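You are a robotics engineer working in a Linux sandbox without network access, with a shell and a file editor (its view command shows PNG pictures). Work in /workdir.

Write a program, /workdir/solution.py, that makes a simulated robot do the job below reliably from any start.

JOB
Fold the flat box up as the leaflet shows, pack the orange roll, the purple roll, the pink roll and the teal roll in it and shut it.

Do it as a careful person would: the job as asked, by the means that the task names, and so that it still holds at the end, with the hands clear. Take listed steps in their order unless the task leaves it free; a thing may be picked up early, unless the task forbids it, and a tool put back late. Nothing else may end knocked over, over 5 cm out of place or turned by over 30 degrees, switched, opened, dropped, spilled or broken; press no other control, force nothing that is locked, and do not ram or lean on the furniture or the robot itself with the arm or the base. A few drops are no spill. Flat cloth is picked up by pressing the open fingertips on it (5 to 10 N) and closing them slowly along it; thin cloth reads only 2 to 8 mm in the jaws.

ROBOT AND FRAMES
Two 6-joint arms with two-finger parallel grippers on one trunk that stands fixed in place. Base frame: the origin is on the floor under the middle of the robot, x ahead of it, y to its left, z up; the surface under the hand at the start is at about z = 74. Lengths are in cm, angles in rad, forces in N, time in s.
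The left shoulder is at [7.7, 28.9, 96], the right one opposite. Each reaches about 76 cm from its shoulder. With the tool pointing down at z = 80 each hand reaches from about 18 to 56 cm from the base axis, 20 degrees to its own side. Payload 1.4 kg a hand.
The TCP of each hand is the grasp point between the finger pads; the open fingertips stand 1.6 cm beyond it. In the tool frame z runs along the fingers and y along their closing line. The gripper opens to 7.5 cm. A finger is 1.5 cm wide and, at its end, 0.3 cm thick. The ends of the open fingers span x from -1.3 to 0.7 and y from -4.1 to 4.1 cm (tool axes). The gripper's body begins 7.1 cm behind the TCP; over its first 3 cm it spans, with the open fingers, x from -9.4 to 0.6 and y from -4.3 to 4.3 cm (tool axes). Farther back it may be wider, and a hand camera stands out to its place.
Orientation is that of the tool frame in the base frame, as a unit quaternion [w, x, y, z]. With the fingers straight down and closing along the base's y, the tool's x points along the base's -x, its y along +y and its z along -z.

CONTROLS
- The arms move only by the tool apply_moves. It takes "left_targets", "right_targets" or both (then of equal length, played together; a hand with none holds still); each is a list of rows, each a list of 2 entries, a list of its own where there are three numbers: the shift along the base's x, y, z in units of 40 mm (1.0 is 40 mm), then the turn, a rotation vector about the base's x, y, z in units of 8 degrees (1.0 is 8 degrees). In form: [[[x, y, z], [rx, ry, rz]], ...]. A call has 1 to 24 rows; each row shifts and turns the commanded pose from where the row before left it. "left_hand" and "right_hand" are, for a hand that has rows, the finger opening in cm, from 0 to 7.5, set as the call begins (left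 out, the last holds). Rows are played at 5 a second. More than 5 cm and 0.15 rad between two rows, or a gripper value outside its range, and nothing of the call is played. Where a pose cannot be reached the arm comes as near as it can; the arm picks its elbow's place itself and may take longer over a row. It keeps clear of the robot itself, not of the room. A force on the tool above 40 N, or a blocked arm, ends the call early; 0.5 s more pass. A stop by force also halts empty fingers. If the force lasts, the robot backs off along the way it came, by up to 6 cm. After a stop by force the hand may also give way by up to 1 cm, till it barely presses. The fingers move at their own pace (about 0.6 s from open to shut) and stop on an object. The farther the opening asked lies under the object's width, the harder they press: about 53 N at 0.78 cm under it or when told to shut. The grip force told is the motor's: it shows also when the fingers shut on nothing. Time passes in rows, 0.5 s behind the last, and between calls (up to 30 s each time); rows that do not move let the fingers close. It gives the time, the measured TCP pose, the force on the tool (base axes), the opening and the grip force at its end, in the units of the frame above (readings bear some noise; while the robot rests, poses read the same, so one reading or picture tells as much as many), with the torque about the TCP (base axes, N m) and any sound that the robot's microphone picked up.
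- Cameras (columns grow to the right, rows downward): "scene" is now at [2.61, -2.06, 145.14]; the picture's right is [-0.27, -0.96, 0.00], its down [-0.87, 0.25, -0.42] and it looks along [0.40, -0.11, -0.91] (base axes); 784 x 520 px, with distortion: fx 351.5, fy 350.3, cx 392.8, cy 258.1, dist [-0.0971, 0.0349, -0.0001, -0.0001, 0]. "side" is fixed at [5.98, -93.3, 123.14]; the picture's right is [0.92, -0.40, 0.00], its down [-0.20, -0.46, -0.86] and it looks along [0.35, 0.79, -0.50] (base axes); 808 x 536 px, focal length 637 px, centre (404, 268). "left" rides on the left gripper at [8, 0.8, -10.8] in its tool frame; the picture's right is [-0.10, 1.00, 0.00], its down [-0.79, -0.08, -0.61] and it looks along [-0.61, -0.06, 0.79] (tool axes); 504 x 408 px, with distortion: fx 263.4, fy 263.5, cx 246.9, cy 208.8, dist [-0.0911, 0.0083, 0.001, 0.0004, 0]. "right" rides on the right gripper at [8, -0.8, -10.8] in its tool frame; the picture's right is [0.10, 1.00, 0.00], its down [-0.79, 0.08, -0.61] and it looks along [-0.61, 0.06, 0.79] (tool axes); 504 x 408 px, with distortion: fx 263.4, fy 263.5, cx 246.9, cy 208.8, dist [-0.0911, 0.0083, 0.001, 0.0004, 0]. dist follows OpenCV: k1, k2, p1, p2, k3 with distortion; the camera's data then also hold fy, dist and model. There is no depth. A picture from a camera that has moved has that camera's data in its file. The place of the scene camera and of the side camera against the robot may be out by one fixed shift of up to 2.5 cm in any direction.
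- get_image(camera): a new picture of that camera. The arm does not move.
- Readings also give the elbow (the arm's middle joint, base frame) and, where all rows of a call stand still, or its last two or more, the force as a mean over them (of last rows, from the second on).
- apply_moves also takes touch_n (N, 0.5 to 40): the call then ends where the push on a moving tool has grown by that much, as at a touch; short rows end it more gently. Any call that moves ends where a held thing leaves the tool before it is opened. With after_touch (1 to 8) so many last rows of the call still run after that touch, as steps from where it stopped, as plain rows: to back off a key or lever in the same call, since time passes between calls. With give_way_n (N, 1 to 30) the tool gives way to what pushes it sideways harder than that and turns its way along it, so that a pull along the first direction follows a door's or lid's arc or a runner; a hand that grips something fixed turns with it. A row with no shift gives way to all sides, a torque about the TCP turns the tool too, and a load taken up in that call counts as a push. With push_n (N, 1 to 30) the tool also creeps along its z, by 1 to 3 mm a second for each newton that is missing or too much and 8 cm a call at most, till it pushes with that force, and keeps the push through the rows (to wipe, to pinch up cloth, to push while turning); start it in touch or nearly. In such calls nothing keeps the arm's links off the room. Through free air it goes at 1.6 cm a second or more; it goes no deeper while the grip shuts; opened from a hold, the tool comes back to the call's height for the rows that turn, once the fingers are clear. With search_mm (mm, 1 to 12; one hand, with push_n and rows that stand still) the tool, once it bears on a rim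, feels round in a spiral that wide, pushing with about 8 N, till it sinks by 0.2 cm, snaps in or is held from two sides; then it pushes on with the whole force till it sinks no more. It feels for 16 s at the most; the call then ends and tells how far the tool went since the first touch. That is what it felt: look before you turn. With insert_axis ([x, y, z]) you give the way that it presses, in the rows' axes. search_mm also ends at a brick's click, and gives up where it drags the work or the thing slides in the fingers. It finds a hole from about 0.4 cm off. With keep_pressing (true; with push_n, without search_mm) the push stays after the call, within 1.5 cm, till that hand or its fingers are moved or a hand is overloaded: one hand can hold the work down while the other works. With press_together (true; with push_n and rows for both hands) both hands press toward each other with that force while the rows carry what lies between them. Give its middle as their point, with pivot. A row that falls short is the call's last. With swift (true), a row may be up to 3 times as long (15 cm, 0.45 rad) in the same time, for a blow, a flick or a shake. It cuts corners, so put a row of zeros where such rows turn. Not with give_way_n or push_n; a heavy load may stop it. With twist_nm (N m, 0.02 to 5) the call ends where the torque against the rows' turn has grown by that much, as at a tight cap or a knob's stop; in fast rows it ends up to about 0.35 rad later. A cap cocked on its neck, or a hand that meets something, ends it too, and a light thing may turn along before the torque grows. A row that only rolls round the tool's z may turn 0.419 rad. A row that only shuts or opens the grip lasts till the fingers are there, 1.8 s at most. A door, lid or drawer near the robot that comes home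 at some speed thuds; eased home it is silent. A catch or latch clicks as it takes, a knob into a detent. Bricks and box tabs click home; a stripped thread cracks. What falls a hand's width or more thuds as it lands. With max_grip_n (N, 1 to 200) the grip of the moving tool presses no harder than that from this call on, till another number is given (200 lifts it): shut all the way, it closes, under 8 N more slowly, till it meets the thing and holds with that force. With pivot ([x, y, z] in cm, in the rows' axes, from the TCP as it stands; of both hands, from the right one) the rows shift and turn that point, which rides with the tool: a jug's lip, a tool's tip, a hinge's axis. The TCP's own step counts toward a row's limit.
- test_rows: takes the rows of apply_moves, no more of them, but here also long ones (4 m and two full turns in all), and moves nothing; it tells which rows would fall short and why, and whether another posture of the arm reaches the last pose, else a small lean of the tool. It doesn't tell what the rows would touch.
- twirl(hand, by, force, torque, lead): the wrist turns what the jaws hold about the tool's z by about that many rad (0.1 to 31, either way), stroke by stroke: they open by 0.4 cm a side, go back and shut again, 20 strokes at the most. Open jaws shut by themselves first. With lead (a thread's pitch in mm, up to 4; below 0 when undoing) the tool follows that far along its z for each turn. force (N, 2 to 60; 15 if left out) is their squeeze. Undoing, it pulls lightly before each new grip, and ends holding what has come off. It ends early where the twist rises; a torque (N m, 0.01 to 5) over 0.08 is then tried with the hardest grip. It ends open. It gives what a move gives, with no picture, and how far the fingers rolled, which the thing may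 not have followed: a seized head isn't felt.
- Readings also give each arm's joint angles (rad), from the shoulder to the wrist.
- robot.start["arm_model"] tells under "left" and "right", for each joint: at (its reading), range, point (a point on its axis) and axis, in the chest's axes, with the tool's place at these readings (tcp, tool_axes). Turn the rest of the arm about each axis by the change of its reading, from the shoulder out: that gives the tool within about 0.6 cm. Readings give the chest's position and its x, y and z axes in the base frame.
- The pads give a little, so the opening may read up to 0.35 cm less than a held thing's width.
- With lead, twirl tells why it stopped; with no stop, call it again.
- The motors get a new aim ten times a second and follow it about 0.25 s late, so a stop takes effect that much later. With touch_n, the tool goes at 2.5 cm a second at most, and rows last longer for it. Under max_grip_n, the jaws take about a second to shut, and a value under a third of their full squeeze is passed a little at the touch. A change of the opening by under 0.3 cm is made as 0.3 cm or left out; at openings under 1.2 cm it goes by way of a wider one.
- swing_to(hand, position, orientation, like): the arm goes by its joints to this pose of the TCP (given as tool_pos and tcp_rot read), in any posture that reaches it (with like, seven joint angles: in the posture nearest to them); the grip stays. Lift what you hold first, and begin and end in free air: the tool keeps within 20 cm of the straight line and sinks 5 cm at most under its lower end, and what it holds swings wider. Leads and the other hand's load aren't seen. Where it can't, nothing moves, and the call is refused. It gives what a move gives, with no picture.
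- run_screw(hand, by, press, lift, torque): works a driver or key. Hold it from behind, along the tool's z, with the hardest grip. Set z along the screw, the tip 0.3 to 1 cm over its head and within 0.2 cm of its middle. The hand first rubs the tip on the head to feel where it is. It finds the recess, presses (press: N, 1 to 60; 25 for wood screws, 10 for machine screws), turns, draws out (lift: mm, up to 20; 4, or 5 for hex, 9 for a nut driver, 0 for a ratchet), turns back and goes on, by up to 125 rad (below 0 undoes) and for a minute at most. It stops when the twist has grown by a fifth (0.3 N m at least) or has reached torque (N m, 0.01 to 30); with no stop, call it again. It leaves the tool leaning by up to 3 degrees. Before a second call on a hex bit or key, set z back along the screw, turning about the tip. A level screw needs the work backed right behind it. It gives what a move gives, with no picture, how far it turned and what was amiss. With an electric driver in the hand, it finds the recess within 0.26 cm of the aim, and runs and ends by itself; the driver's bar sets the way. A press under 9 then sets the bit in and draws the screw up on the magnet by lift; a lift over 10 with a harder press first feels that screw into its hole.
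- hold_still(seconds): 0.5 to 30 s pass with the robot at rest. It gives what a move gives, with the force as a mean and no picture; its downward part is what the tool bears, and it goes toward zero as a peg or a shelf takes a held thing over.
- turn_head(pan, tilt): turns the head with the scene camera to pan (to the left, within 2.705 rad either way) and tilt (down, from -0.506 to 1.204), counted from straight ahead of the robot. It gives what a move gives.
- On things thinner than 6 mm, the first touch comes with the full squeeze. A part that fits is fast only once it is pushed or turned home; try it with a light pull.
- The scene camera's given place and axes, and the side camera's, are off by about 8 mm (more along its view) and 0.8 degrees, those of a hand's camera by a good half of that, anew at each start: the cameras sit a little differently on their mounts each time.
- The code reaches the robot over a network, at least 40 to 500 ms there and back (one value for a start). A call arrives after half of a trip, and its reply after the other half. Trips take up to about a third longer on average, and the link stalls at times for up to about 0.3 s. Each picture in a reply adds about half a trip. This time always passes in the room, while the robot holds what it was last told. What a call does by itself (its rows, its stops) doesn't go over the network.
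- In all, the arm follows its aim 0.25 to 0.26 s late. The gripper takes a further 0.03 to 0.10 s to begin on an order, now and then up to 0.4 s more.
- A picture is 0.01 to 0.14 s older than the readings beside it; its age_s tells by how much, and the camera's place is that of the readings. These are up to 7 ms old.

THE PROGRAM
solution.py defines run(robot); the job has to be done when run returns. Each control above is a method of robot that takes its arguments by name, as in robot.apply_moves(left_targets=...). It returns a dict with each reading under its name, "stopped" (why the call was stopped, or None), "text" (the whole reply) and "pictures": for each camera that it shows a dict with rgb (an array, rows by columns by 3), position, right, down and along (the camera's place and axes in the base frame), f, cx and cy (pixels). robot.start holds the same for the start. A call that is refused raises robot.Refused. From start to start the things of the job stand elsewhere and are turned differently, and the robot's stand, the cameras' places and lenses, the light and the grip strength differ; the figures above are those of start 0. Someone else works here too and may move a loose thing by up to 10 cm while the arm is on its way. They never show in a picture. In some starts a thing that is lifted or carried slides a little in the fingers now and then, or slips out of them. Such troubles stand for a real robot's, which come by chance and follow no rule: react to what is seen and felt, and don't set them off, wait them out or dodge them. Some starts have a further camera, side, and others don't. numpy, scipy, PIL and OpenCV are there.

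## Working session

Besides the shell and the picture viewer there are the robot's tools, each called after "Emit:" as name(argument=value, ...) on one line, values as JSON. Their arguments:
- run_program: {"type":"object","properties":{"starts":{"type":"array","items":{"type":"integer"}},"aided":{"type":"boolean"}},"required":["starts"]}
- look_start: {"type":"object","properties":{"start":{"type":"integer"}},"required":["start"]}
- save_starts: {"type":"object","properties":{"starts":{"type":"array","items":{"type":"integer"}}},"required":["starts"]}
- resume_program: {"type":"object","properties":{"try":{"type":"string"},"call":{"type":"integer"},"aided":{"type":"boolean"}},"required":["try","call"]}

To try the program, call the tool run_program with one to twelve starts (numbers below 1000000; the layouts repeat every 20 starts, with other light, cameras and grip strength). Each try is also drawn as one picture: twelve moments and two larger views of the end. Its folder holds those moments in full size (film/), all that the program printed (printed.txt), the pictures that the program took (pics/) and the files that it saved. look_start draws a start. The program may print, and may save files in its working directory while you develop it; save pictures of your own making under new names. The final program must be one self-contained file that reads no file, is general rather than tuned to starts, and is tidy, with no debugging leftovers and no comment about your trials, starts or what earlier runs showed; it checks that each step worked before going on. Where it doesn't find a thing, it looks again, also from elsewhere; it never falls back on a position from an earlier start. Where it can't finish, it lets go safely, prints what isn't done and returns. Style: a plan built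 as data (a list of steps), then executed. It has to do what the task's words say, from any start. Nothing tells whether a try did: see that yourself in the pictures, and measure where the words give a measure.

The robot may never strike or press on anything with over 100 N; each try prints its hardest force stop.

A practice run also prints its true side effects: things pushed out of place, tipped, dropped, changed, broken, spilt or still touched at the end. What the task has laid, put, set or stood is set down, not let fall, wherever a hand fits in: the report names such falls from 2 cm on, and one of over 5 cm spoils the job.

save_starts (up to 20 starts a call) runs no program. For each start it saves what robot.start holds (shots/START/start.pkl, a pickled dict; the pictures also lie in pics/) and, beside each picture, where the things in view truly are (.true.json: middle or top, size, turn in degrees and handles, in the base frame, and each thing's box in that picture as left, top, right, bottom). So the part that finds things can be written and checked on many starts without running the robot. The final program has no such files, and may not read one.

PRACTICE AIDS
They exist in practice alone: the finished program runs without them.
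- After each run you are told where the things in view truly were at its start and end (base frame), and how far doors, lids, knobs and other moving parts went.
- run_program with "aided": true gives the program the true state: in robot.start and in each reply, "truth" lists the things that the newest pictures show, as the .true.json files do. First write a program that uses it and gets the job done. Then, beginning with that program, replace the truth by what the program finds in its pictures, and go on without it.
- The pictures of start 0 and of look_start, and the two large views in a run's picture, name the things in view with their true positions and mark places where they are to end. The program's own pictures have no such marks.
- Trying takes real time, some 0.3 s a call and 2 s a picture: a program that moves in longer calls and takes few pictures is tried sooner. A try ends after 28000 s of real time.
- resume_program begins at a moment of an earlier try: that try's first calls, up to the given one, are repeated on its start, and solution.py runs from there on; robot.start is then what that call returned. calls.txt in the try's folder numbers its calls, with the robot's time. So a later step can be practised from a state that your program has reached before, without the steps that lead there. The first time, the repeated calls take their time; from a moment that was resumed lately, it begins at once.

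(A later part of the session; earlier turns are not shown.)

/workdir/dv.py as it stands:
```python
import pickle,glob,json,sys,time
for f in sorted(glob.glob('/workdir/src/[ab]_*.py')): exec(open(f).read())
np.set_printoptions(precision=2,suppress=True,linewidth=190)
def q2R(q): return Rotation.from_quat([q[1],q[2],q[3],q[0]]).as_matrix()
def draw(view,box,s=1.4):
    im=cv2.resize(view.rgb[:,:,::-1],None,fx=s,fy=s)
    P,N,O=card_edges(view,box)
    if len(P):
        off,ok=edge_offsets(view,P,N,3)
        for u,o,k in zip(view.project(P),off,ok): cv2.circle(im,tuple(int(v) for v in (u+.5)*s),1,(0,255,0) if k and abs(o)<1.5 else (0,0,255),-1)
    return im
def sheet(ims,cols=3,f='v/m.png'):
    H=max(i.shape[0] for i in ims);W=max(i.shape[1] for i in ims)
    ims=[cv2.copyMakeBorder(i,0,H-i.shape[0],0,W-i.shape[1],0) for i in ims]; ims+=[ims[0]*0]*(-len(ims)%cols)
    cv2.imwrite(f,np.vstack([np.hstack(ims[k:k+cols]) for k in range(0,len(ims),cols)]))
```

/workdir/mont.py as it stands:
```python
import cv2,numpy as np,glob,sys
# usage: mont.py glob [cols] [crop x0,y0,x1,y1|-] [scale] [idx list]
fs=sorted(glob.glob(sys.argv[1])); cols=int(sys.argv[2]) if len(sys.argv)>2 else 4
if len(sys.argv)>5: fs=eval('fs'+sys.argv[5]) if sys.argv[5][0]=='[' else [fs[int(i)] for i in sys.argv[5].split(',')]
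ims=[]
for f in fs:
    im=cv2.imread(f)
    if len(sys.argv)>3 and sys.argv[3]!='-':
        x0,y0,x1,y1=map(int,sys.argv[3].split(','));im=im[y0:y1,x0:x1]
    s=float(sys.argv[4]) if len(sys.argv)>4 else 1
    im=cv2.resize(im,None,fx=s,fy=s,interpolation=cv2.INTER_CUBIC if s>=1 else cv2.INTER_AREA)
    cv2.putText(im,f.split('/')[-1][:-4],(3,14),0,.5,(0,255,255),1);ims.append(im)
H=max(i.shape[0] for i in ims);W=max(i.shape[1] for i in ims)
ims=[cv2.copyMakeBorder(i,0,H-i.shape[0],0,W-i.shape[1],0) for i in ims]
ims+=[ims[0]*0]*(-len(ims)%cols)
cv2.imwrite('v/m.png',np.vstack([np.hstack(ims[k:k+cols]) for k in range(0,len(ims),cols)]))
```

Emit:
run_program(starts=[0,1,2,3,4,5,6,7,8,9], aided=true)

```text
start 0: the program ran to its end; ended at 17 s after 5 calls; force stops 0; side effects: none; picture: runs/098_start0/film.png
truly, at the start (base frame, cm): flat box middle [30.7, -24.7, 74.1], turned -175.0 degrees; orange roll middle [35.7, 11.8, 75.5], turned -140.0 degrees; flat box inside top [30.7, -24.9, 74.3], turned -175.0 degrees; purple roll middle [35.7, 3.2, 75.5], turned -105.0 degrees; pink roll middle [44.3, 11.8, 75.5], turned -70.0 degrees; teal roll middle [44.3, 3.2, 75.5], turned -35.0 degrees; label roll tray middle [40.0, 7.5, 74.6], turned -90.0 degrees; flat box front wall middle [29.7, -14.1, 74.1], turned to -0.0 degrees (shut 90.0, open 0.0); flat box wall top middle [29.5, -11.9, 74.1], turned to 0.0 degrees (shut 90.0, open 0.0); flat box inner wall middle [29.3, -9.6, 74.1], turned to 0.0 degrees (shut 90.0, open 0.0); flat box right front ear middle [19.7, -14.9, 74.1], turned to 0.0 degrees (shut 90.0, open 0.0); flat box right side middle [20.6, -25.6, 74.1], turned to 0.0 degrees (shut 90.0, open 0.0); flat box left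 front ear middle [39.8, -13.1, 74.1], turned to 0.0 degrees (shut 90.0, open 0.0); flat box left side middle [40.8, -23.8, 74.1], turned to 0.0 degrees (shut 90.0, open 0.0); flat box back wall middle [31.7, -35.3, 74.1], turned to -0.0 degrees (shut 90.0, open 0.0); flat box right back ear middle [21.6, -36.1, 74.1], turned to 0.0 degrees (shut 90.0, open 0.0)
truly, at the end (base frame, cm): flat box middle [30.7, -24.7, 74.1], turned -175.0 degrees; orange roll middle [35.7, 11.8, 75.5], turned -140.0 degrees; flat box inside top [30.7, -24.9, 74.3], turned -175.0 degrees; purple roll middle [35.7, 3.2, 75.5], turned -105.0 degrees; pink roll middle [44.3, 11.8, 75.5], turned -70.0 degrees; teal roll middle [44.3, 3.2, 75.5], turned -35.0 degrees; flat box right lid wing middle [23.4, -46.5, 74.1], turned to 0.0 degrees (shut 90.0, open 0.0); flat box lid flap middle [33.4, -55.0, 74.1], turned to 0.0 degrees (shut 90.0, open 0.0); flat box lid middle [32.6, -45.4, 74.1], turned to 0.0 degrees (shut 90.0, open 0.0); door lever middle [8.9, 57.2, 102.1], turned to -0.0 degrees (shut 0.0, open 40.0); flat box right back ear middle [21.6, -36.1, 74.1], turned to 0.0 degrees (shut 90.0, open 0.0); flat box back wall middle [31.7, -35.3, 74.1], turned to -0.0 degrees (shut 90.0, open 0.0); flat box left lid wing middle [41.7, -44.8, 74.1], turned to 0.0 degrees (shut 90.0, open 0.0); flat box right side middle [20.6, -25.6, 74.1], turned to 0.0 degrees (shut 90.0, open 0.0); flat box left back ear middle [41.7, -34.3, 74.1], turned to 0.0 degrees (shut 90.0, open 0.0); label roll tray middle [40.0, 7.5, 74.6], turned -90.0 degrees
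truly, parts that move: flat box front wall turns from 90 (shut) to 0 (open) degrees: -0 at the start, -0 to -0 on the way, -0 at the end; flat box wall top turns from 90 (shut) to 0 (open) degrees: 0 at the start, 0 to 0 on the way, 0 at the end; flat box inner wall turns from 90 (shut) to 0 (open) degrees: 0 at the start, 0 to 0 on the way, 0 at the end; flat box right front ear turns from 90 (shut) to 0 (open) degrees: 0 at the start, 0 to 0 on the way, 0 at the end; flat box right side turns from 90 (shut) to 0 (open) degrees: 0 at the start, 0 to 0 on the way, 0 at the end; flat box left front ear turns from 90 (shut) to 0 (open) degrees: 0 at the start, 0 to 0 on the way, 0 at the end; flat box left side turns from 90 (shut) to 0 (open) degrees: 0 at the start, 0 to 0 on the way, 0 at the end; flat box back wall turns from 90 (shut) to 0 (open) degrees: -0 at the start, -0 to -0 on the way, -0 at the end

start 1: the program ran to its end; ended at 13 s after 5 calls; force stops 0; side effects: none; picture: runs/098_start1/film.png
truly, at the start (base frame, cm): flat box middle [42.7, -26.0, 74.1], turned 174.0 degrees; orange roll middle [40.7, 11.8, 75.5], turned -140.0 degrees; flat box inside top [42.6, -26.1, 74.3], turned 174.0 degrees; purple roll middle [40.7, 3.2, 75.5], turned -105.0 degrees; pink roll middle [49.3, 11.8, 75.5], turned -70.0 degrees; teal roll middle [49.3, 3.2, 75.5], turned -35.0 degrees; door lever middle [13.9, 57.2, 102.1], turned to -0.0 degrees (shut 0.0, open 40.0); flat box right side middle [32.6, -24.9, 74.1], turned to 0.0 degrees (shut 90.0, open 0.0); flat box back wall middle [41.5, -36.5, 74.1], turned to -0.0 degrees (shut 90.0, open 0.0); flat box right back ear middle [31.5, -35.3, 74.1], turned to 0.0 degrees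 (shut 90.0, open 0.0); flat box front wall middle [43.8, -15.4, 74.1], turned to -0.0 degrees (shut 90.0, open 0.0); flat box right front ear middle [33.8, -14.2, 74.1], turned to 0.0 degrees (shut 90.0, open 0.0); flat box left side middle [52.7, -27.1, 74.1], turned to 0.0 degrees (shut 90.0, open 0.0); flat box wall top middle [44.1, -13.1, 74.1], turned to 0.0 degrees (shut 90.0, open 0.0); flat box left back ear middle [51.5, -37.6, 74.1], turned to 0.0 degrees (shut 90.0, open 0.0); flat box inner wall middle [44.3, -10.9, 74.1], turned to 0.0 degrees (shut 90.0, open 0.0)
truly, at the end (base frame, cm): flat box middle [42.7, -26.0, 74.1], turned 174.0 degrees; orange roll middle [40.7, 11.8, 75.5], turned -140.0 degrees; flat box inside top [42.6, -26.1, 74.3], turned 174.0 degrees; purple roll middle [40.7, 3.2, 75.5], turned -105.0 degrees; pink roll middle [49.3, 11.8, 75.5], turned -70.0 degrees; teal roll middle [49.3, 3.2, 75.5], turned -35.0 degrees; door lever middle [13.9, 57.2, 102.1], turned to -0.0 degrees (shut 0.0, open 40.0); flat box right lid wing middle [31.2, -45.8, 74.1], turned to 0.0 degrees (shut 90.0, open 0.0); flat box lid flap middle [39.3, -56.2, 74.1], turned to 0.0 degrees (shut 90.0, open 0.0); flat box lid middle [40.4, -46.6, 74.1], turned to 0.0 degrees (shut 90.0, open 0.0); flat box right back ear middle [31.5, -35.3, 74.1], turned to 0.0 degrees (shut 90.0, open 0.0); flat box back wall middle [41.5, -36.5, 74.1], turned to -0.0 degrees (shut 90.0, open 0.0); flat box left lid wing middle [49.5, -47.8, 74.1], turned to 0.0 degrees (shut 90.0, open 0.0); flat box right side middle [32.6, -24.9, 74.1], turned to 0.0 degrees (shut 90.0, open 0.0); label roll tray middle [45.0, 7.5, 74.6], turned -90.0 degrees; flat box left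 back ear middle [51.5, -37.6, 74.1], turned to 0.0 degrees (shut 90.0, open 0.0)
truly, parts that move: door lever turns from 0 (shut) to 40 (open) degrees: -0 at the start, -0 to -0 on the way, -0 at the end; flat box right side turns from 90 (shut) to 0 (open) degrees: 0 at the start, 0 to 0 on the way, 0 at the end; flat box back wall turns from 90 (shut) to 0 (open) degrees: -0 at the start, -0 to -0 on the way, -0 at the end; flat box right back ear turns from 90 (shut) to 0 (open) degrees: 0 at the start, 0 to 0 on the way, 0 at the end; flat box front wall turns from 90 (shut) to 0 (open) degrees: -0 at the start, -0 to -0 on the way, -0 at the end; flat box right front ear turns from 90 (shut) to 0 (open) degrees: 0 at the start, 0 to 0 on the way, 0 at the end; flat box left side turns from 90 (shut) to 0 (open) degrees: 0 at the start, 0 to 0 on the way, 0 at the end; flat box wall top turns from 90 (shut) to 0 (open) degrees: 0 at the start, 0 to 0 on the way, 0 at the end

start 2: the program ran to its end; ended at 14 s after 5 calls; force stops 0; side effects: none; picture: runs/098_start2/film.png
truly, at the start (base frame, cm): flat box middle [27.7, -13.9, 74.1], turned -166.0 degrees; orange roll middle [31.6, 19.7, 75.5], turned -144.0 degrees; flat box inside top [27.8, -14.1, 74.3], turned -166.0 degrees; purple roll middle [30.9, 11.2, 75.5], turned -109.0 degrees; pink roll middle [40.2, 19.1, 75.5], turned -74.0 degrees; teal roll middle [39.5, 10.5, 75.5], turned -39.0 degrees; flat box left side middle [37.5, -11.5, 74.1], turned to 0.0 degrees (shut 90.0, open 0.0); label roll tray middle [35.5, 15.1, 74.6], turned -94.0 degrees; flat box left back ear middle [40.1, -21.7, 74.1], turned to 0.0 degrees (shut 90.0, open 0.0); flat box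 back wall middle [30.3, -24.2, 74.1], turned to -0.0 degrees (shut 90.0, open 0.0); flat box left front ear middle [34.9, -1.1, 74.1], turned to 0.0 degrees (shut 90.0, open 0.0); flat box left lid wing middle [41.7, -32.1, 74.1], turned to 0.0 degrees (shut 90.0, open 0.0); flat box front wall middle [25.1, -3.6, 74.1], turned to -0.0 degrees (shut 90.0, open 0.0); flat box lid middle [32.8, -34.0, 74.1], turned to 0.0 degrees (shut 90.0, open 0.0); flat box right side middle [17.9, -16.4, 74.1], turned to 0.0 degrees (shut 90.0, open 0.0); flat box right back ear middle [20.5, -26.6, 74.1], turned to 0.0 degrees (shut 90.0, open 0.0)
truly, at the end (base frame, cm): flat box middle [27.7, -13.9, 74.1], turned -166.0 degrees; orange roll middle [31.6, 19.7, 75.5], turned -144.0 degrees; flat box inside top [27.8, -14.1, 74.3], turned -166.0 degrees; purple roll middle [30.9, 11.2, 75.5], turned -109.0 degrees; pink roll middle [40.2, 19.1, 75.5], turned -74.0 degrees; teal roll middle [39.5, 10.5, 75.5], turned -39.0 degrees; flat box lid flap middle [35.1, -43.4, 74.1], turned to 0.0 degrees (shut 90.0, open 0.0); flat box right lid wing middle [23.9, -36.5, 74.1], turned to 0.0 degrees (shut 90.0, open 0.0); label roll tray middle [35.5, 15.1, 74.6], turned -94.0 degrees; flat box lid middle [32.8, -34.0, 74.1], turned to 0.0 degrees (shut 90.0, open 0.0); flat box right back ear middle [20.5, -26.6, 74.1], turned to 0.0 degrees (shut 90.0, open 0.0); flat box left lid wing middle [41.7, -32.1, 74.1], turned to 0.0 degrees (shut 90.0, open 0.0); flat box back wall middle [30.3, -24.2, 74.1], turned to -0.0 degrees (shut 90.0, open 0.0)
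truly, parts that move: flat box left side turns from 90 (shut) to 0 (open) degrees: 0 at the start, 0 to 0 on the way, 0 at the end; flat box left back ear turns from 90 (shut) to 0 (open) degrees: 0 at the start, 0 to 0 on the way, 0 at the end; flat box back wall turns from 90 (shut) to 0 (open) degrees: -0 at the start, -0 to -0 on the way, -0 at the end; flat box left front ear turns from 90 (shut) to 0 (open) degrees: 0 at the start, 0 to 0 on the way, 0 at the end; flat box left lid wing turns from 90 (shut) to 0 (open) degrees: 0 at the start, 0 to 0 on the way, 0 at the end; flat box front wall turns from 90 (shut) to 0 (open) degrees: -0 at the start, -0 to -0 on the way, -0 at the end; flat box lid turns from 90 (shut) to 0 (open) degrees: 0 at the start, 0 to 0 on the way, 0 at the end; flat box right side turns from 90 (shut) to 0 (open) degrees: 0 at the start, 0 to 0 on the way, 0 at the end

start 3: the program ran to its end; ended at 16 s after 5 calls; force stops 0; side effects: none; picture: runs/098_start3/film.png
truly, at the start (base frame, cm): flat box middle [50.1, -17.1, 74.1], turned 174.0 degrees; orange roll middle [40.7, 26.8, 75.5], turned -140.0 degrees; flat box inside top [50.1, -17.3, 74.3], turned 174.0 degrees; purple roll middle [40.7, 18.2, 75.5], turned -105.0 degrees; pink roll middle [49.3, 26.8, 75.5], turned -70.0 degrees; teal roll middle [49.3, 18.2, 75.5], turned -35.0 degrees; label roll tray middle [45.0, 22.5, 74.6], turned -90.0 degrees; flat box right front ear middle [41.2, -5.4, 74.1], turned to 0.0 degrees (shut 90.0, open 0.0); flat box right side middle [40.1, -16.1, 74.1], turned to 0.0 degrees (shut 90.0, open 0.0); flat box right back ear middle [39.0, -26.6, 74.1], turned to 0.0 degrees (shut 90.0, open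 0.0); flat box front wall middle [51.2, -6.6, 74.1], turned to -0.0 degrees (shut 90.0, open 0.0); flat box wall top middle [51.5, -4.3, 74.1], turned to 0.0 degrees (shut 90.0, open 0.0); flat box inner wall middle [51.7, -2.1, 74.1], turned to 0.0 degrees (shut 90.0, open 0.0); flat box back wall middle [49.0, -27.7, 74.1], turned to -0.0 degrees (shut 90.0, open 0.0); flat box right lid wing middle [38.8, -37.1, 74.1], turned to 0.0 degrees (shut 90.0, open 0.0); flat box left front ear middle [61.3, -7.5, 74.1], turned to 0.0 degrees (shut 90.0, open 0.0)
truly, at the end (base frame, cm): flat box middle [50.1, -17.1, 74.1], turned 174.0 degrees; orange roll middle [40.7, 26.8, 75.5], turned -140.0 degrees; flat box inside top [50.1, -17.3, 74.3], turned 174.0 degrees; purple roll middle [40.7, 18.2, 75.5], turned -105.0 degrees; pink roll middle [49.3, 26.8, 75.5], turned -70.0 degrees; teal roll middle [49.3, 18.2, 75.5], turned -35.0 degrees; label roll tray middle [45.0, 22.5, 74.6], turned -90.0 degrees; flat box right lid wing middle [38.8, -37.1, 74.1], turned to 0.0 degrees (shut 90.0, open 0.0); flat box lid flap middle [47.0, -47.4, 74.1], turned to 0.0 degrees (shut 90.0, open 0.0); flat box lid middle [48.0, -37.8, 74.1], turned to 0.0 degrees (shut 90.0, open 0.0); door lever middle [13.9, 72.2, 102.1], turned to -0.0 degrees (shut 0.0, open 40.0); flat box right back ear middle [39.0, -26.6, 74.1], turned to 0.0 degrees (shut 90.0, open 0.0)
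truly, parts that move: flat box right front ear turns from 90 (shut) to 0 (open) degrees: 0 at the start, 0 to 0 on the way, 0 at the end; flat box right side turns from 90 (shut) to 0 (open) degrees: 0 at the start, 0 to 0 on the way, 0 at the end; flat box right back ear turns from 90 (shut) to 0 (open) degrees: 0 at the start, 0 to 0 on the way, 0 at the end; flat box front wall turns from 90 (shut) to 0 (open) degrees: -0 at the start, -0 to -0 on the way, -0 at the end; flat box wall top turns from 90 (shut) to 0 (open) degrees: 0 at the start, 0 to 0 on the way, 0 at the end; flat box inner wall turns from 90 (shut) to 0 (open) degrees: 0 at the start, 0 to 0 on the way, 0 at the end; flat box back wall turns from 90 (shut) to 0 (open) degrees: -0 at the start, -0 to -0 on the way, -0 at the end; flat box right lid wing turns from 90 (shut) to 0 (open) degrees: 0 at the start, 0 to 0 on the way, 0 at the end

start 4: the program ran to its end; ended at 16 s after 5 calls; force stops 0; side effects: none; picture: runs/098_start4/film.png
truly, at the start (base frame, cm): flat box middle [32.6, -15.0, 74.1], turned -157.0 degrees; orange roll middle [31.0, 20.2, 75.5], turned -141.0 degrees; flat box inside top [32.6, -15.2, 74.3], turned -157.0 degrees; purple roll middle [30.8, 11.6, 75.5], turned -106.0 degrees; pink roll middle [39.6, 20.1, 75.5], turned -71.0 degrees; teal roll middle [39.4, 11.5, 75.5], turned -36.0 degrees; label roll tray middle [35.2, 15.8, 74.6], turned -91.0 degrees; flat box inner wall middle [26.6, -1.1, 74.1], turned to 0.0 degrees (shut 90.0, open 0.0); flat box front wall middle [28.4, -5.3, 74.1], turned to -0.0 degrees (shut 90.0, open 0.0); flat box wall top middle [27.5, -3.1, 74.1], turned to 0.0 degrees (shut 90.0, open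 0.0); flat box right front ear middle [19.1, -9.1, 74.1], turned to 0.0 degrees (shut 90.0, open 0.0); flat box left front ear middle [37.7, -1.2, 74.1], turned to 0.0 degrees (shut 90.0, open 0.0); flat box right side middle [23.3, -19.0, 74.1], turned to 0.0 degrees (shut 90.0, open 0.0); flat box left side middle [41.9, -11.1, 74.1], turned to 0.0 degrees (shut 90.0, open 0.0); flat box back wall middle [36.7, -24.8, 74.1], turned to -0.0 degrees (shut 90.0, open 0.0); flat box right back ear middle [27.4, -28.7, 74.1], turned to 0.0 degrees (shut 90.0, open 0.0)
truly, at the end (base frame, cm): flat box middle [32.6, -15.0, 74.1], turned -157.0 degrees; orange roll middle [31.0, 20.2, 75.5], turned -141.0 degrees; flat box inside top [32.6, -15.2, 74.3], turned -157.0 degrees; purple roll middle [30.8, 11.6, 75.5], turned -106.0 degrees; pink roll middle [39.6, 20.1, 75.5], turned -71.0 degrees; teal roll middle [39.4, 11.5, 75.5], turned -36.0 degrees; label roll tray middle [35.2, 15.8, 74.6], turned -91.0 degrees; flat box right lid wing middle [32.3, -37.9, 74.1], turned to 0.0 degrees (shut 90.0, open 0.0); flat box lid flap middle [44.4, -43.0, 74.1], turned to 0.0 degrees (shut 90.0, open 0.0); flat box right back ear middle [27.4, -28.7, 74.1], turned to 0.0 degrees (shut 90.0, open 0.0); flat box lid middle [40.7, -34.1, 74.1], turned to 0.0 degrees (shut 90.0, open 0.0); flat box back wall middle [36.7, -24.8, 74.1], turned to -0.0 degrees (shut 90.0, open 0.0); door lever middle [3.9, 67.2, 102.1], turned to -0.0 degrees (shut 0.0, open 40.0); flat box right side middle [23.3, -19.0, 74.1], turned to 0.0 degrees (shut 90.0, open 0.0)
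truly, parts that move: flat box inner wall turns from 90 (shut) to 0 (open) degrees: 0 at the start, 0 to 0 on the way, 0 at the end; flat box front wall turns from 90 (shut) to 0 (open) degrees: -0 at the start, -0 to -0 on the way, -0 at the end; flat box wall top turns from 90 (shut) to 0 (open) degrees: 0 at the start, 0 to 0 on the way, 0 at the end; flat box right front ear turns from 90 (shut) to 0 (open) degrees: 0 at the start, 0 to 0 on the way, 0 at the end; flat box left front ear turns from 90 (shut) to 0 (open) degrees: 0 at the start, 0 to 0 on the way, 0 at the end; flat box right side turns from 90 (shut) to 0 (open) degrees: 0 at the start, 0 to 0 on the way, 0 at the end; flat box left side turns from 90 (shut) to 0 (open) degrees: 0 at the start, 0 to 0 on the way, 0 at the end; flat box back wall turns from 90 (shut) to 0 (open) degrees: -0 at the start, -0 to -0 on the way, -0 at the end

start 5: the program ran to its end; ended at 16 s after 5 calls; force stops 0; side effects: none; picture: runs/098_start5/film.png
truly, at the start (base frame, cm): flat box middle [32.9, -13.7, 74.1], turned 164.0 degrees; orange roll middle [29.9, 21.4, 75.5], turned -136.0 degrees; flat box inside top [32.9, -13.9, 74.3], turned 164.0 degrees; purple roll middle [30.5, 12.8, 75.5], turned -101.0 degrees; pink roll middle [38.5, 22.0, 75.5], turned -66.0 degrees; teal roll middle [39.1, 13.4, 75.5], turned -31.0 degrees; label roll tray middle [34.5, 17.4, 74.6], turned -86.0 degrees; flat box front wall middle [36.0, -3.5, 74.1], turned to -0.0 degrees (shut 90.0, open 0.0); flat box wall top middle [36.6, -1.3, 74.1], turned to 0.0 degrees (shut 90.0, open 0.0); flat box right front ear middle [26.3, -0.5, 74.1], turned to 0.0 degrees (shut 90.0, open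 0.0); flat box right side middle [23.2, -10.8, 74.1], turned to 0.0 degrees (shut 90.0, open 0.0); flat box inner wall middle [37.2, 0.9, 74.1], turned to 0.0 degrees (shut 90.0, open 0.0); flat box left front ear middle [45.7, -6.2, 74.1], turned to 0.0 degrees (shut 90.0, open 0.0); flat box left side middle [42.6, -16.6, 74.1], turned to 0.0 degrees (shut 90.0, open 0.0); flat box back wall middle [29.9, -23.9, 74.1], turned to -0.0 degrees (shut 90.0, open 0.0); flat box right back ear middle [20.3, -21.0, 74.1], turned to 0.0 degrees (shut 90.0, open 0.0)
truly, at the end (base frame, cm): flat box middle [32.9, -13.7, 74.1], turned 164.0 degrees; orange roll middle [29.9, 21.4, 75.5], turned -136.0 degrees; flat box inside top [32.9, -13.9, 74.3], turned 164.0 degrees; purple roll middle [30.5, 12.8, 75.5], turned -101.0 degrees; pink roll middle [38.5, 22.0, 75.5], turned -66.0 degrees; teal roll middle [39.1, 13.4, 75.5], turned -31.0 degrees; flat box lid flap middle [24.3, -42.8, 74.1], turned to 0.0 degrees (shut 90.0, open 0.0); label roll tray middle [34.5, 17.4, 74.6], turned -86.0 degrees; flat box lid middle [27.1, -33.6, 74.1], turned to 0.0 degrees (shut 90.0, open 0.0); flat box right lid wing middle [18.2, -31.2, 74.1], turned to 0.0 degrees (shut 90.0, open 0.0); flat box left lid wing middle [35.8, -36.4, 74.1], turned to 0.0 degrees (shut 90.0, open 0.0); flat box back wall middle [29.9, -23.9, 74.1], turned to -0.0 degrees (shut 90.0, open 0.0); flat box inner wall middle [37.2, 0.9, 74.1], turned to 0.0 degrees (shut 90.0, open 0.0); flat box right back ear middle [20.3, -21.0, 74.1], turned to 0.0 degrees (shut 90.0, open 0.0); door lever middle [3.9, 67.2, 102.1], turned to -0.0 degrees (shut 0.0, open 40.0); flat box left back ear middle [39.6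, -26.7, 74.1], turned to 0.0 degrees (shut 90.0, open 0.0)
truly, parts that move: flat box front wall turns from 90 (shut) to 0 (open) degrees: -0 at the start, -0 to -0 on the way, -0 at the end; flat box wall top turns from 90 (shut) to 0 (open) degrees: 0 at the start, 0 to 0 on the way, 0 at the end; flat box right front ear turns from 90 (shut) to 0 (open) degrees: 0 at the start, 0 to 0 on the way, 0 at the end; flat box right side turns from 90 (shut) to 0 (open) degrees: 0 at the start, 0 to 0 on the way, 0 at the end; flat box inner wall turns from 90 (shut) to 0 (open) degrees: 0 at the start, 0 to 0 on the way, 0 at the end; flat box left front ear turns from 90 (shut) to 0 (open) degrees: 0 at the start, 0 to 0 on the way, 0 at the end; flat box left side turns from 90 (shut) to 0 (open) degrees: 0 at the start, 0 to 0 on the way, 0 at the end; flat box back wall turns from 90 (shut) to 0 (open) degrees: -0 at the start, -0 to -0 on the way, -0 at the end

start 6: the program ran to its end; ended at 15 s after 5 calls; force stops 0; side effects: none; picture: runs/098_start6/film.png
truly, at the start (base frame, cm): flat box middle [32.9, -22.8, 74.1], turned -164.0 degrees; orange roll middle [31.2, 13.1, 75.5], turned -143.0 degrees; flat box inside top [33.0, -23.0, 74.3], turned -164.0 degrees; purple roll middle [30.8, 4.5, 75.5], turned -108.0 degrees; pink roll middle [39.8, 12.7, 75.5], turned -73.0 degrees; teal roll middle [39.4, 4.1, 75.5], turned -38.0 degrees; label roll tray middle [35.3, 8.6, 74.6], turned -93.0 degrees; flat box front wall middle [29.9, -12.6, 74.1], turned to -0.0 degrees (shut 90.0, open 0.0); flat box wall top middle [29.3, -10.4, 74.1], turned to 0.0 degrees (shut 90.0, open 0.0); flat box inner wall middle [28.7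, -8.3, 74.1], turned to 0.0 degrees (shut 90.0, open 0.0); flat box right front ear middle [20.2, -15.4, 74.1], turned to 0.0 degrees (shut 90.0, open 0.0); flat box left front ear middle [39.6, -9.7, 74.1], turned to 0.0 degrees (shut 90.0, open 0.0); flat box right side middle [23.2, -25.7, 74.1], turned to 0.0 degrees (shut 90.0, open 0.0); flat box left side middle [42.6, -20.0, 74.1], turned to 0.0 degrees (shut 90.0, open 0.0); flat box back wall middle [35.9, -33.0, 74.1], turned to -0.0 degrees (shut 90.0, open 0.0); flat box right back ear middle [26.2, -35.8, 74.1], turned to 0.0 degrees (shut 90.0, open 0.0)
truly, at the end (base frame, cm): flat box middle [32.9, -22.8, 74.1], turned -164.0 degrees; orange roll middle [31.2, 13.1, 75.5], turned -143.0 degrees; flat box inside top [33.0, -23.0, 74.3], turned -164.0 degrees; purple roll middle [30.8, 4.5, 75.5], turned -108.0 degrees; pink roll middle [39.8, 12.7, 75.5], turned -73.0 degrees; teal roll middle [39.4, 4.1, 75.5], turned -38.0 degrees; flat box right lid wing middle [30.1, -45.6, 74.1], turned to 0.0 degrees (shut 90.0, open 0.0); flat box right back ear middle [26.2, -35.8, 74.1], turned to 0.0 degrees (shut 90.0, open 0.0); flat box lid flap middle [41.5, -52.0, 74.1], turned to 0.0 degrees (shut 90.0, open 0.0); flat box lid middle [38.8, -42.7, 74.1], turned to 0.0 degrees (shut 90.0, open 0.0); flat box back wall middle [35.9, -33.0, 74.1], turned to -0.0 degrees (shut 90.0, open 0.0); label roll tray middle [35.3, 8.6, 74.6], turned -93.0 degrees; flat box right side middle [23.2, -25.7, 74.1], turned to 0.0 degrees (shut 90.0, open 0.0); flat box left lid wing middle [47.7, -40.4, 74.1], turned to 0.0 degrees (shut 90.0, open 0.0); flat box left back ear middle [45.6, -30.1, 74.1], turned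 to 0.0 degrees (shut 90.0, open 0.0)
truly, parts that move: flat box front wall turns from 90 (shut) to 0 (open) degrees: -0 at the start, -0 to -0 on the way, -0 at the end; flat box wall top turns from 90 (shut) to 0 (open) degrees: 0 at the start, 0 to 0 on the way, 0 at the end; flat box inner wall turns from 90 (shut) to 0 (open) degrees: 0 at the start, 0 to 0 on the way, 0 at the end; flat box right front ear turns from 90 (shut) to 0 (open) degrees: 0 at the start, 0 to 0 on the way, 0 at the end; flat box left front ear turns from 90 (shut) to 0 (open) degrees: 0 at the start, 0 to 0 on the way, 0 at the end; flat box right side turns from 90 (shut) to 0 (open) degrees: 0 at the start, 0 to 0 on the way, 0 at the end; flat box left side turns from 90 (shut) to 0 (open) degrees: 0 at the start, 0 to 0 on the way, 0 at the end; flat box back wall turns from 90 (shut) to 0 (open) degrees: -0 at the start, -0 to -0 on the way, -0 at the end

start 7: the program ran to its end; ended at 15 s after 5 calls; force stops 0; side effects: none; picture: runs/098_start7/film.png
truly, at the start (base frame, cm): flat box middle [26.1, -20.5, 74.1], turned -171.0 degrees; orange roll middle [26.5, 20.3, 75.5], turned -146.0 degrees; flat box inside top [26.1, -20.6, 74.3], turned -171.0 degrees; purple roll middle [25.6, 11.8, 75.5], turned -111.0 degrees; pink roll middle [35.0, 19.4, 75.5], turned -76.0 degrees; teal roll middle [34.1, 10.8, 75.5], turned -41.0 degrees; label roll tray middle [30.3, 15.6, 74.6], turned -96.0 degrees; flat box wall top middle [24.1, -7.7, 74.1], turned to 0.0 degrees (shut 90.0, open 0.0); flat box inner wall middle [23.7, -5.5, 74.1], turned to 0.0 degrees (shut 90.0, open 0.0); flat box front wall middle [24.4, -10.0, 74.1], turned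 to -0.0 degrees (shut 90.0, open 0.0); flat box left front ear middle [34.4, -8.3, 74.1], turned to 0.0 degrees (shut 90.0, open 0.0); flat box right front ear middle [14.4, -11.4, 74.1], turned to 0.0 degrees (shut 90.0, open 0.0); flat box left side middle [36.1, -18.9, 74.1], turned to 0.0 degrees (shut 90.0, open 0.0); flat box right side middle [16.1, -22.1, 74.1], turned to 0.0 degrees (shut 90.0, open 0.0); flat box back wall middle [27.8, -31.0, 74.1], turned to -0.0 degrees (shut 90.0, open 0.0); flat box left back ear middle [37.7, -29.3, 74.1], turned to 0.0 degrees (shut 90.0, open 0.0)
truly, at the end (base frame, cm): flat box middle [26.1, -20.5, 74.1], turned -171.0 degrees; orange roll middle [26.5, 20.3, 75.5], turned -146.0 degrees; flat box inside top [26.1, -20.6, 74.3], turned -171.0 degrees; purple roll middle [25.6, 11.8, 75.5], turned -111.0 degrees; pink roll middle [35.0, 19.4, 75.5], turned -76.0 degrees; teal roll middle [34.1, 10.8, 75.5], turned -41.0 degrees; flat box lid flap middle [30.9, -50.5, 74.1], turned to 0.0 degrees (shut 90.0, open 0.0); flat box right lid wing middle [20.3, -42.6, 74.1], turned to 0.0 degrees (shut 90.0, open 0.0); flat box lid middle [29.4, -40.9, 74.1], turned to 0.0 degrees (shut 90.0, open 0.0); label roll tray middle [30.3, 15.6, 74.6], turned -96.0 degrees; flat box right back ear middle [17.8, -32.5, 74.1], turned to 0.0 degrees (shut 90.0, open 0.0); flat box left lid wing middle [38.5, -39.8, 74.1], turned to 0.0 degrees (shut 90.0, open 0.0); flat box back wall middle [27.8, -31.0, 74.1], turned to -0.0 degrees (shut 90.0, open 0.0); flat box left back ear middle [37.7, -29.3, 74.1], turned to 0.0 degrees (shut 90.0, open 0.0); door lever middle [-1.1, 62.2, 102.1], turned to -0.0 degrees (shut 0.0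, open 40.0)
truly, parts that move: flat box wall top turns from 90 (shut) to 0 (open) degrees: 0 at the start, 0 to 0 on the way, 0 at the end; flat box inner wall turns from 90 (shut) to 0 (open) degrees: 0 at the start, 0 to 0 on the way, 0 at the end; flat box front wall turns from 90 (shut) to 0 (open) degrees: -0 at the start, -0 to -0 on the way, -0 at the end; flat box left front ear turns from 90 (shut) to 0 (open) degrees: 0 at the start, 0 to 0 on the way, 0 at the end; flat box right front ear turns from 90 (shut) to 0 (open) degrees: 0 at the start, 0 to 0 on the way, 0 at the end; flat box left side turns from 90 (shut) to 0 (open) degrees: 0 at the start, 0 to 0 on the way, 0 at the end; flat box right side turns from 90 (shut) to 0 (open) degrees: 0 at the start, 0 to 0 on the way, 0 at the end; flat box back wall turns from 90 (shut) to 0 (open) degrees: -0 at the start, -0 to -0 on the way, -0 at the end

start 8: the program ran to its end; ended at 13 s after 5 calls; force stops 0; side effects: none; picture: runs/098_start8/film.png
truly, at the start (base frame, cm): flat box middle [42.6, -22.8, 74.1], turned -175.0 degrees; orange roll middle [34.6, 7.6, 75.5], turned -133.0 degrees; flat box inside top [42.7, -22.9, 74.3], turned -175.0 degrees; purple roll middle [35.7, -0.9, 75.5], turned -98.0 degrees; pink roll middle [43.1, 8.7, 75.5], turned -63.0 degrees; teal roll middle [44.2, 0.1, 75.5], turned -28.0 degrees; flat box right side middle [32.6, -23.6, 74.1], turned to 0.0 degrees (shut 90.0, open 0.0); flat box right front ear middle [31.7, -12.8, 74.1], turned to 0.0 degrees (shut 90.0, open 0.0); door lever middle [8.9, 52.2, 102.1], turned to -0.0 degrees (shut 0.0, open 40.0); flat box right back ear middle [33.4, -34.1, 74.1], turned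 to 0.0 degrees (shut 90.0, open 0.0); flat box front wall middle [41.8, -12.2, 74.1], turned to -0.0 degrees (shut 90.0, open 0.0); flat box back wall middle [43.5, -33.3, 74.1], turned to -0.0 degrees (shut 90.0, open 0.0); flat box wall top middle [41.6, -9.9, 74.1], turned to 0.0 degrees (shut 90.0, open 0.0); flat box inner wall middle [41.4, -7.6, 74.1], turned to 0.0 degrees (shut 90.0, open 0.0); flat box left side middle [52.7, -21.9, 74.1], turned to 0.0 degrees (shut 90.0, open 0.0); flat box right lid wing middle [35.2, -44.4, 74.1], turned to 0.0 degrees (shut 90.0, open 0.0)
truly, at the end (base frame, cm): flat box middle [42.6, -22.8, 74.1], turned -175.0 degrees; orange roll middle [34.6, 7.6, 75.5], turned -133.0 degrees; flat box inside top [42.7, -22.9, 74.3], turned -175.0 degrees; purple roll middle [35.7, -0.9, 75.5], turned -98.0 degrees; pink roll middle [43.1, 8.7, 75.5], turned -63.0 degrees; teal roll middle [44.2, 0.1, 75.5], turned -28.0 degrees; door lever middle [8.9, 52.2, 102.1], turned to -0.0 degrees (shut 0.0, open 40.0); flat box right lid wing middle [35.2, -44.4, 74.1], turned to 0.0 degrees (shut 90.0, open 0.0); flat box right back ear middle [33.4, -34.1, 74.1], turned to 0.0 degrees (shut 90.0, open 0.0); flat box lid flap middle [45.1, -53.0, 74.1], turned to 0.0 degrees (shut 90.0, open 0.0); flat box lid middle [44.3, -43.4, 74.1], turned to 0.0 degrees (shut 90.0, open 0.0); flat box back wall middle [43.5, -33.3, 74.1], turned to -0.0 degrees (shut 90.0, open 0.0); flat box right side middle [32.6, -23.6, 74.1], turned to 0.0 degrees (shut 90.0, open 0.0); flat box left lid wing middle [53.5, -42.9, 74.1], turned to 0.0 degrees (shut 90.0, open 0.0); label roll tray middle [39.4, 3.9, 74.6], turned -83.0 degrees
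truly, parts that move: flat box right side turns from 90 (shut) to 0 (open) degrees: 0 at the start, 0 to 0 on the way, 0 at the end; flat box right front ear turns from 90 (shut) to 0 (open) degrees: 0 at the start, 0 to 0 on the way, 0 at the end; door lever turns from 0 (shut) to 40 (open) degrees: -0 at the start, -0 to -0 on the way, -0 at the end; flat box right back ear turns from 90 (shut) to 0 (open) degrees: 0 at the start, 0 to 0 on the way, 0 at the end; flat box front wall turns from 90 (shut) to 0 (open) degrees: -0 at the start, -0 to -0 on the way, -0 at the end; flat box back wall turns from 90 (shut) to 0 (open) degrees: -0 at the start, -0 to -0 on the way, -0 at the end; flat box wall top turns from 90 (shut) to 0 (open) degrees: 0 at the start, 0 to 0 on the way, 0 at the end; flat box inner wall turns from 90 (shut) to 0 (open) degrees: 0 at the start, 0 to 0 on the way, 0 at the end

start 9: the program ran to its end; ended at 15 s after 5 calls; force stops 0; side effects: none; picture: runs/098_start9/film.png
truly, at the start (base frame, cm): flat box middle [43.9, -13.4, 74.1], turned -170.0 degrees; orange roll middle [41.6, 24.7, 75.5], turned -147.0 degrees; flat box inside top [43.9, -13.5, 74.3], turned -170.0 degrees; purple roll middle [40.5, 16.2, 75.5], turned -112.0 degrees; pink roll middle [50.1, 23.7, 75.5], turned -77.0 degrees; teal roll middle [49.1, 15.1, 75.5], turned -42.0 degrees; flat box right front ear middle [32.1, -4.5, 74.1], turned to 0.0 degrees (shut 90.0, open 0.0); flat box right side middle [33.9, -15.1, 74.1], turned to 0.0 degrees (shut 90.0, open 0.0); flat box front wall middle [42.1, -2.9, 74.1], turned to -0.0 degrees (shut 90.0, open 0.0); flat box wall top middle [41.7, -0.6, 74.1], turned to 0.0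 degrees (shut 90.0, open 0.0); flat box inner wall middle [41.3, 1.6, 74.1], turned to 0.0 degrees (shut 90.0, open 0.0); label roll tray middle [45.3, 19.9, 74.6], turned -97.0 degrees; flat box right back ear middle [35.7, -25.5, 74.1], turned to 0.0 degrees (shut 90.0, open 0.0); flat box left front ear middle [52.0, -1.1, 74.1], turned to 0.0 degrees (shut 90.0, open 0.0); flat box back wall middle [45.7, -23.8, 74.1], turned to -0.0 degrees (shut 90.0, open 0.0); flat box left side middle [53.9, -11.7, 74.1], turned to 0.0 degrees (shut 90.0, open 0.0)
truly, at the end (base frame, cm): flat box middle [43.9, -13.4, 74.1], turned -170.0 degrees; orange roll middle [41.6, 24.7, 75.5], turned -147.0 degrees; flat box inside top [43.9, -13.5, 74.3], turned -170.0 degrees; purple roll middle [40.5, 16.2, 75.5], turned -112.0 degrees; pink roll middle [50.1, 23.7, 75.5], turned -77.0 degrees; teal roll middle [49.1, 15.1, 75.5], turned -42.0 degrees; label roll tray middle [45.3, 19.9, 74.6], turned -97.0 degrees; door lever middle [13.9, 67.2, 102.1], turned to -0.0 degrees (shut 0.0, open 40.0); flat box right lid wing middle [38.4, -35.6, 74.1], turned to 0.0 degrees (shut 90.0, open 0.0); flat box lid flap middle [49.0, -43.3, 74.1], turned to 0.0 degrees (shut 90.0, open 0.0); flat box right back ear middle [35.7, -25.5, 74.1], turned to 0.0 degrees (shut 90.0, open 0.0); flat box lid middle [47.4, -33.8, 74.1], turned to 0.0 degrees (shut 90.0, open 0.0)
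truly, parts that move: flat box right front ear turns from 90 (shut) to 0 (open) degrees: 0 at the start, 0 to 0 on the way, 0 at the end; flat box right side turns from 90 (shut) to 0 (open) degrees: 0 at the start, 0 to 0 on the way, 0 at the end; flat box front wall turns from 90 (shut) to 0 (open) degrees: -0 at the start, -0 to -0 on the way, -0 at the end; flat box wall top turns from 90 (shut) to 0 (open) degrees: 0 at the start, 0 to 0 on the way, 0 at the end; flat box inner wall turns from 90 (shut) to 0 (open) degrees: 0 at the start, 0 to 0 on the way, 0 at the end; flat box right back ear turns from 90 (shut) to 0 (open) degrees: 0 at the start, 0 to 0 on the way, 0 at the end; flat box left front ear turns from 90 (shut) to 0 (open) degrees: 0 at the start, 0 to 0 on the way, 0 at the end; flat box back wall turns from 90 (shut) to 0 (open) degrees: -0 at the start, -0 to -0 on the way, -0 at the end
```

```bash
cd /workdir && cat t20.py; python3 mont.py 'runs/098*/pics/*scene.png' 3 - .68 '[:9]'; ls runs/098_start0/pics
```

```text
from dv import *
ims=[]
for i in [0,2,3,7,9,11,14,15,16,17,18,19]:
    st=pickle.load(open(f'shots/{i}/start.pkl','rb')); v=View(st['pictures']['scene'])
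    xs,ys=np.arange(90,5,-.4),np.arange(55,-90,-.4)
    P=np.stack([*np.meshgrid(xs,ys,indexing='ij'),np.full((len(xs),len(ys)),74.2)],-1)
    im=cv2.remap(v.rgb,*v.project(P).astype('f4').transpose(2,0,1),cv2.INTER_LINEAR)[:,:,::-1].copy()
    for x in range(20,90,20): cv2.putText(im,str(x),(0,int((90-x)/.4)+4),0,.35,(0,0,255))
    for y in range(-80,50,20): cv2.putText(im,str(y),(int((55-y)/.4)-8,208),0,.35,(0,0,255))
    cv2.putText(im,str(i),(3,14),0,.5,(0,255,255),1); ims.append(im)
sheet(ims,3)
for i in range(20):
    T={t['name']:t for f in glob.glob(f'shots/{i}/pics/*.true.json') for t in json.load(open(f))['things']}
    st=pickle.load(open(f'shots/{i}/start.pkl','rb'))
    print(i,T['flat box']['centre'][:2],(T['flat box']['yaw']+360)%360-180,T['label roll tray']['centre'][:2],T['label roll tray']['yaw'],st['head pan, tilt'],[n for n in T if 'box' not in n and 'roll' not in n], st['left_tool_pos'])
000_left.json
000_left.png
000_right.json
000_right.png
000_scene.json
000_scene.png
000_side.json
000_side.png
007_scene.json
007_scene.png
```

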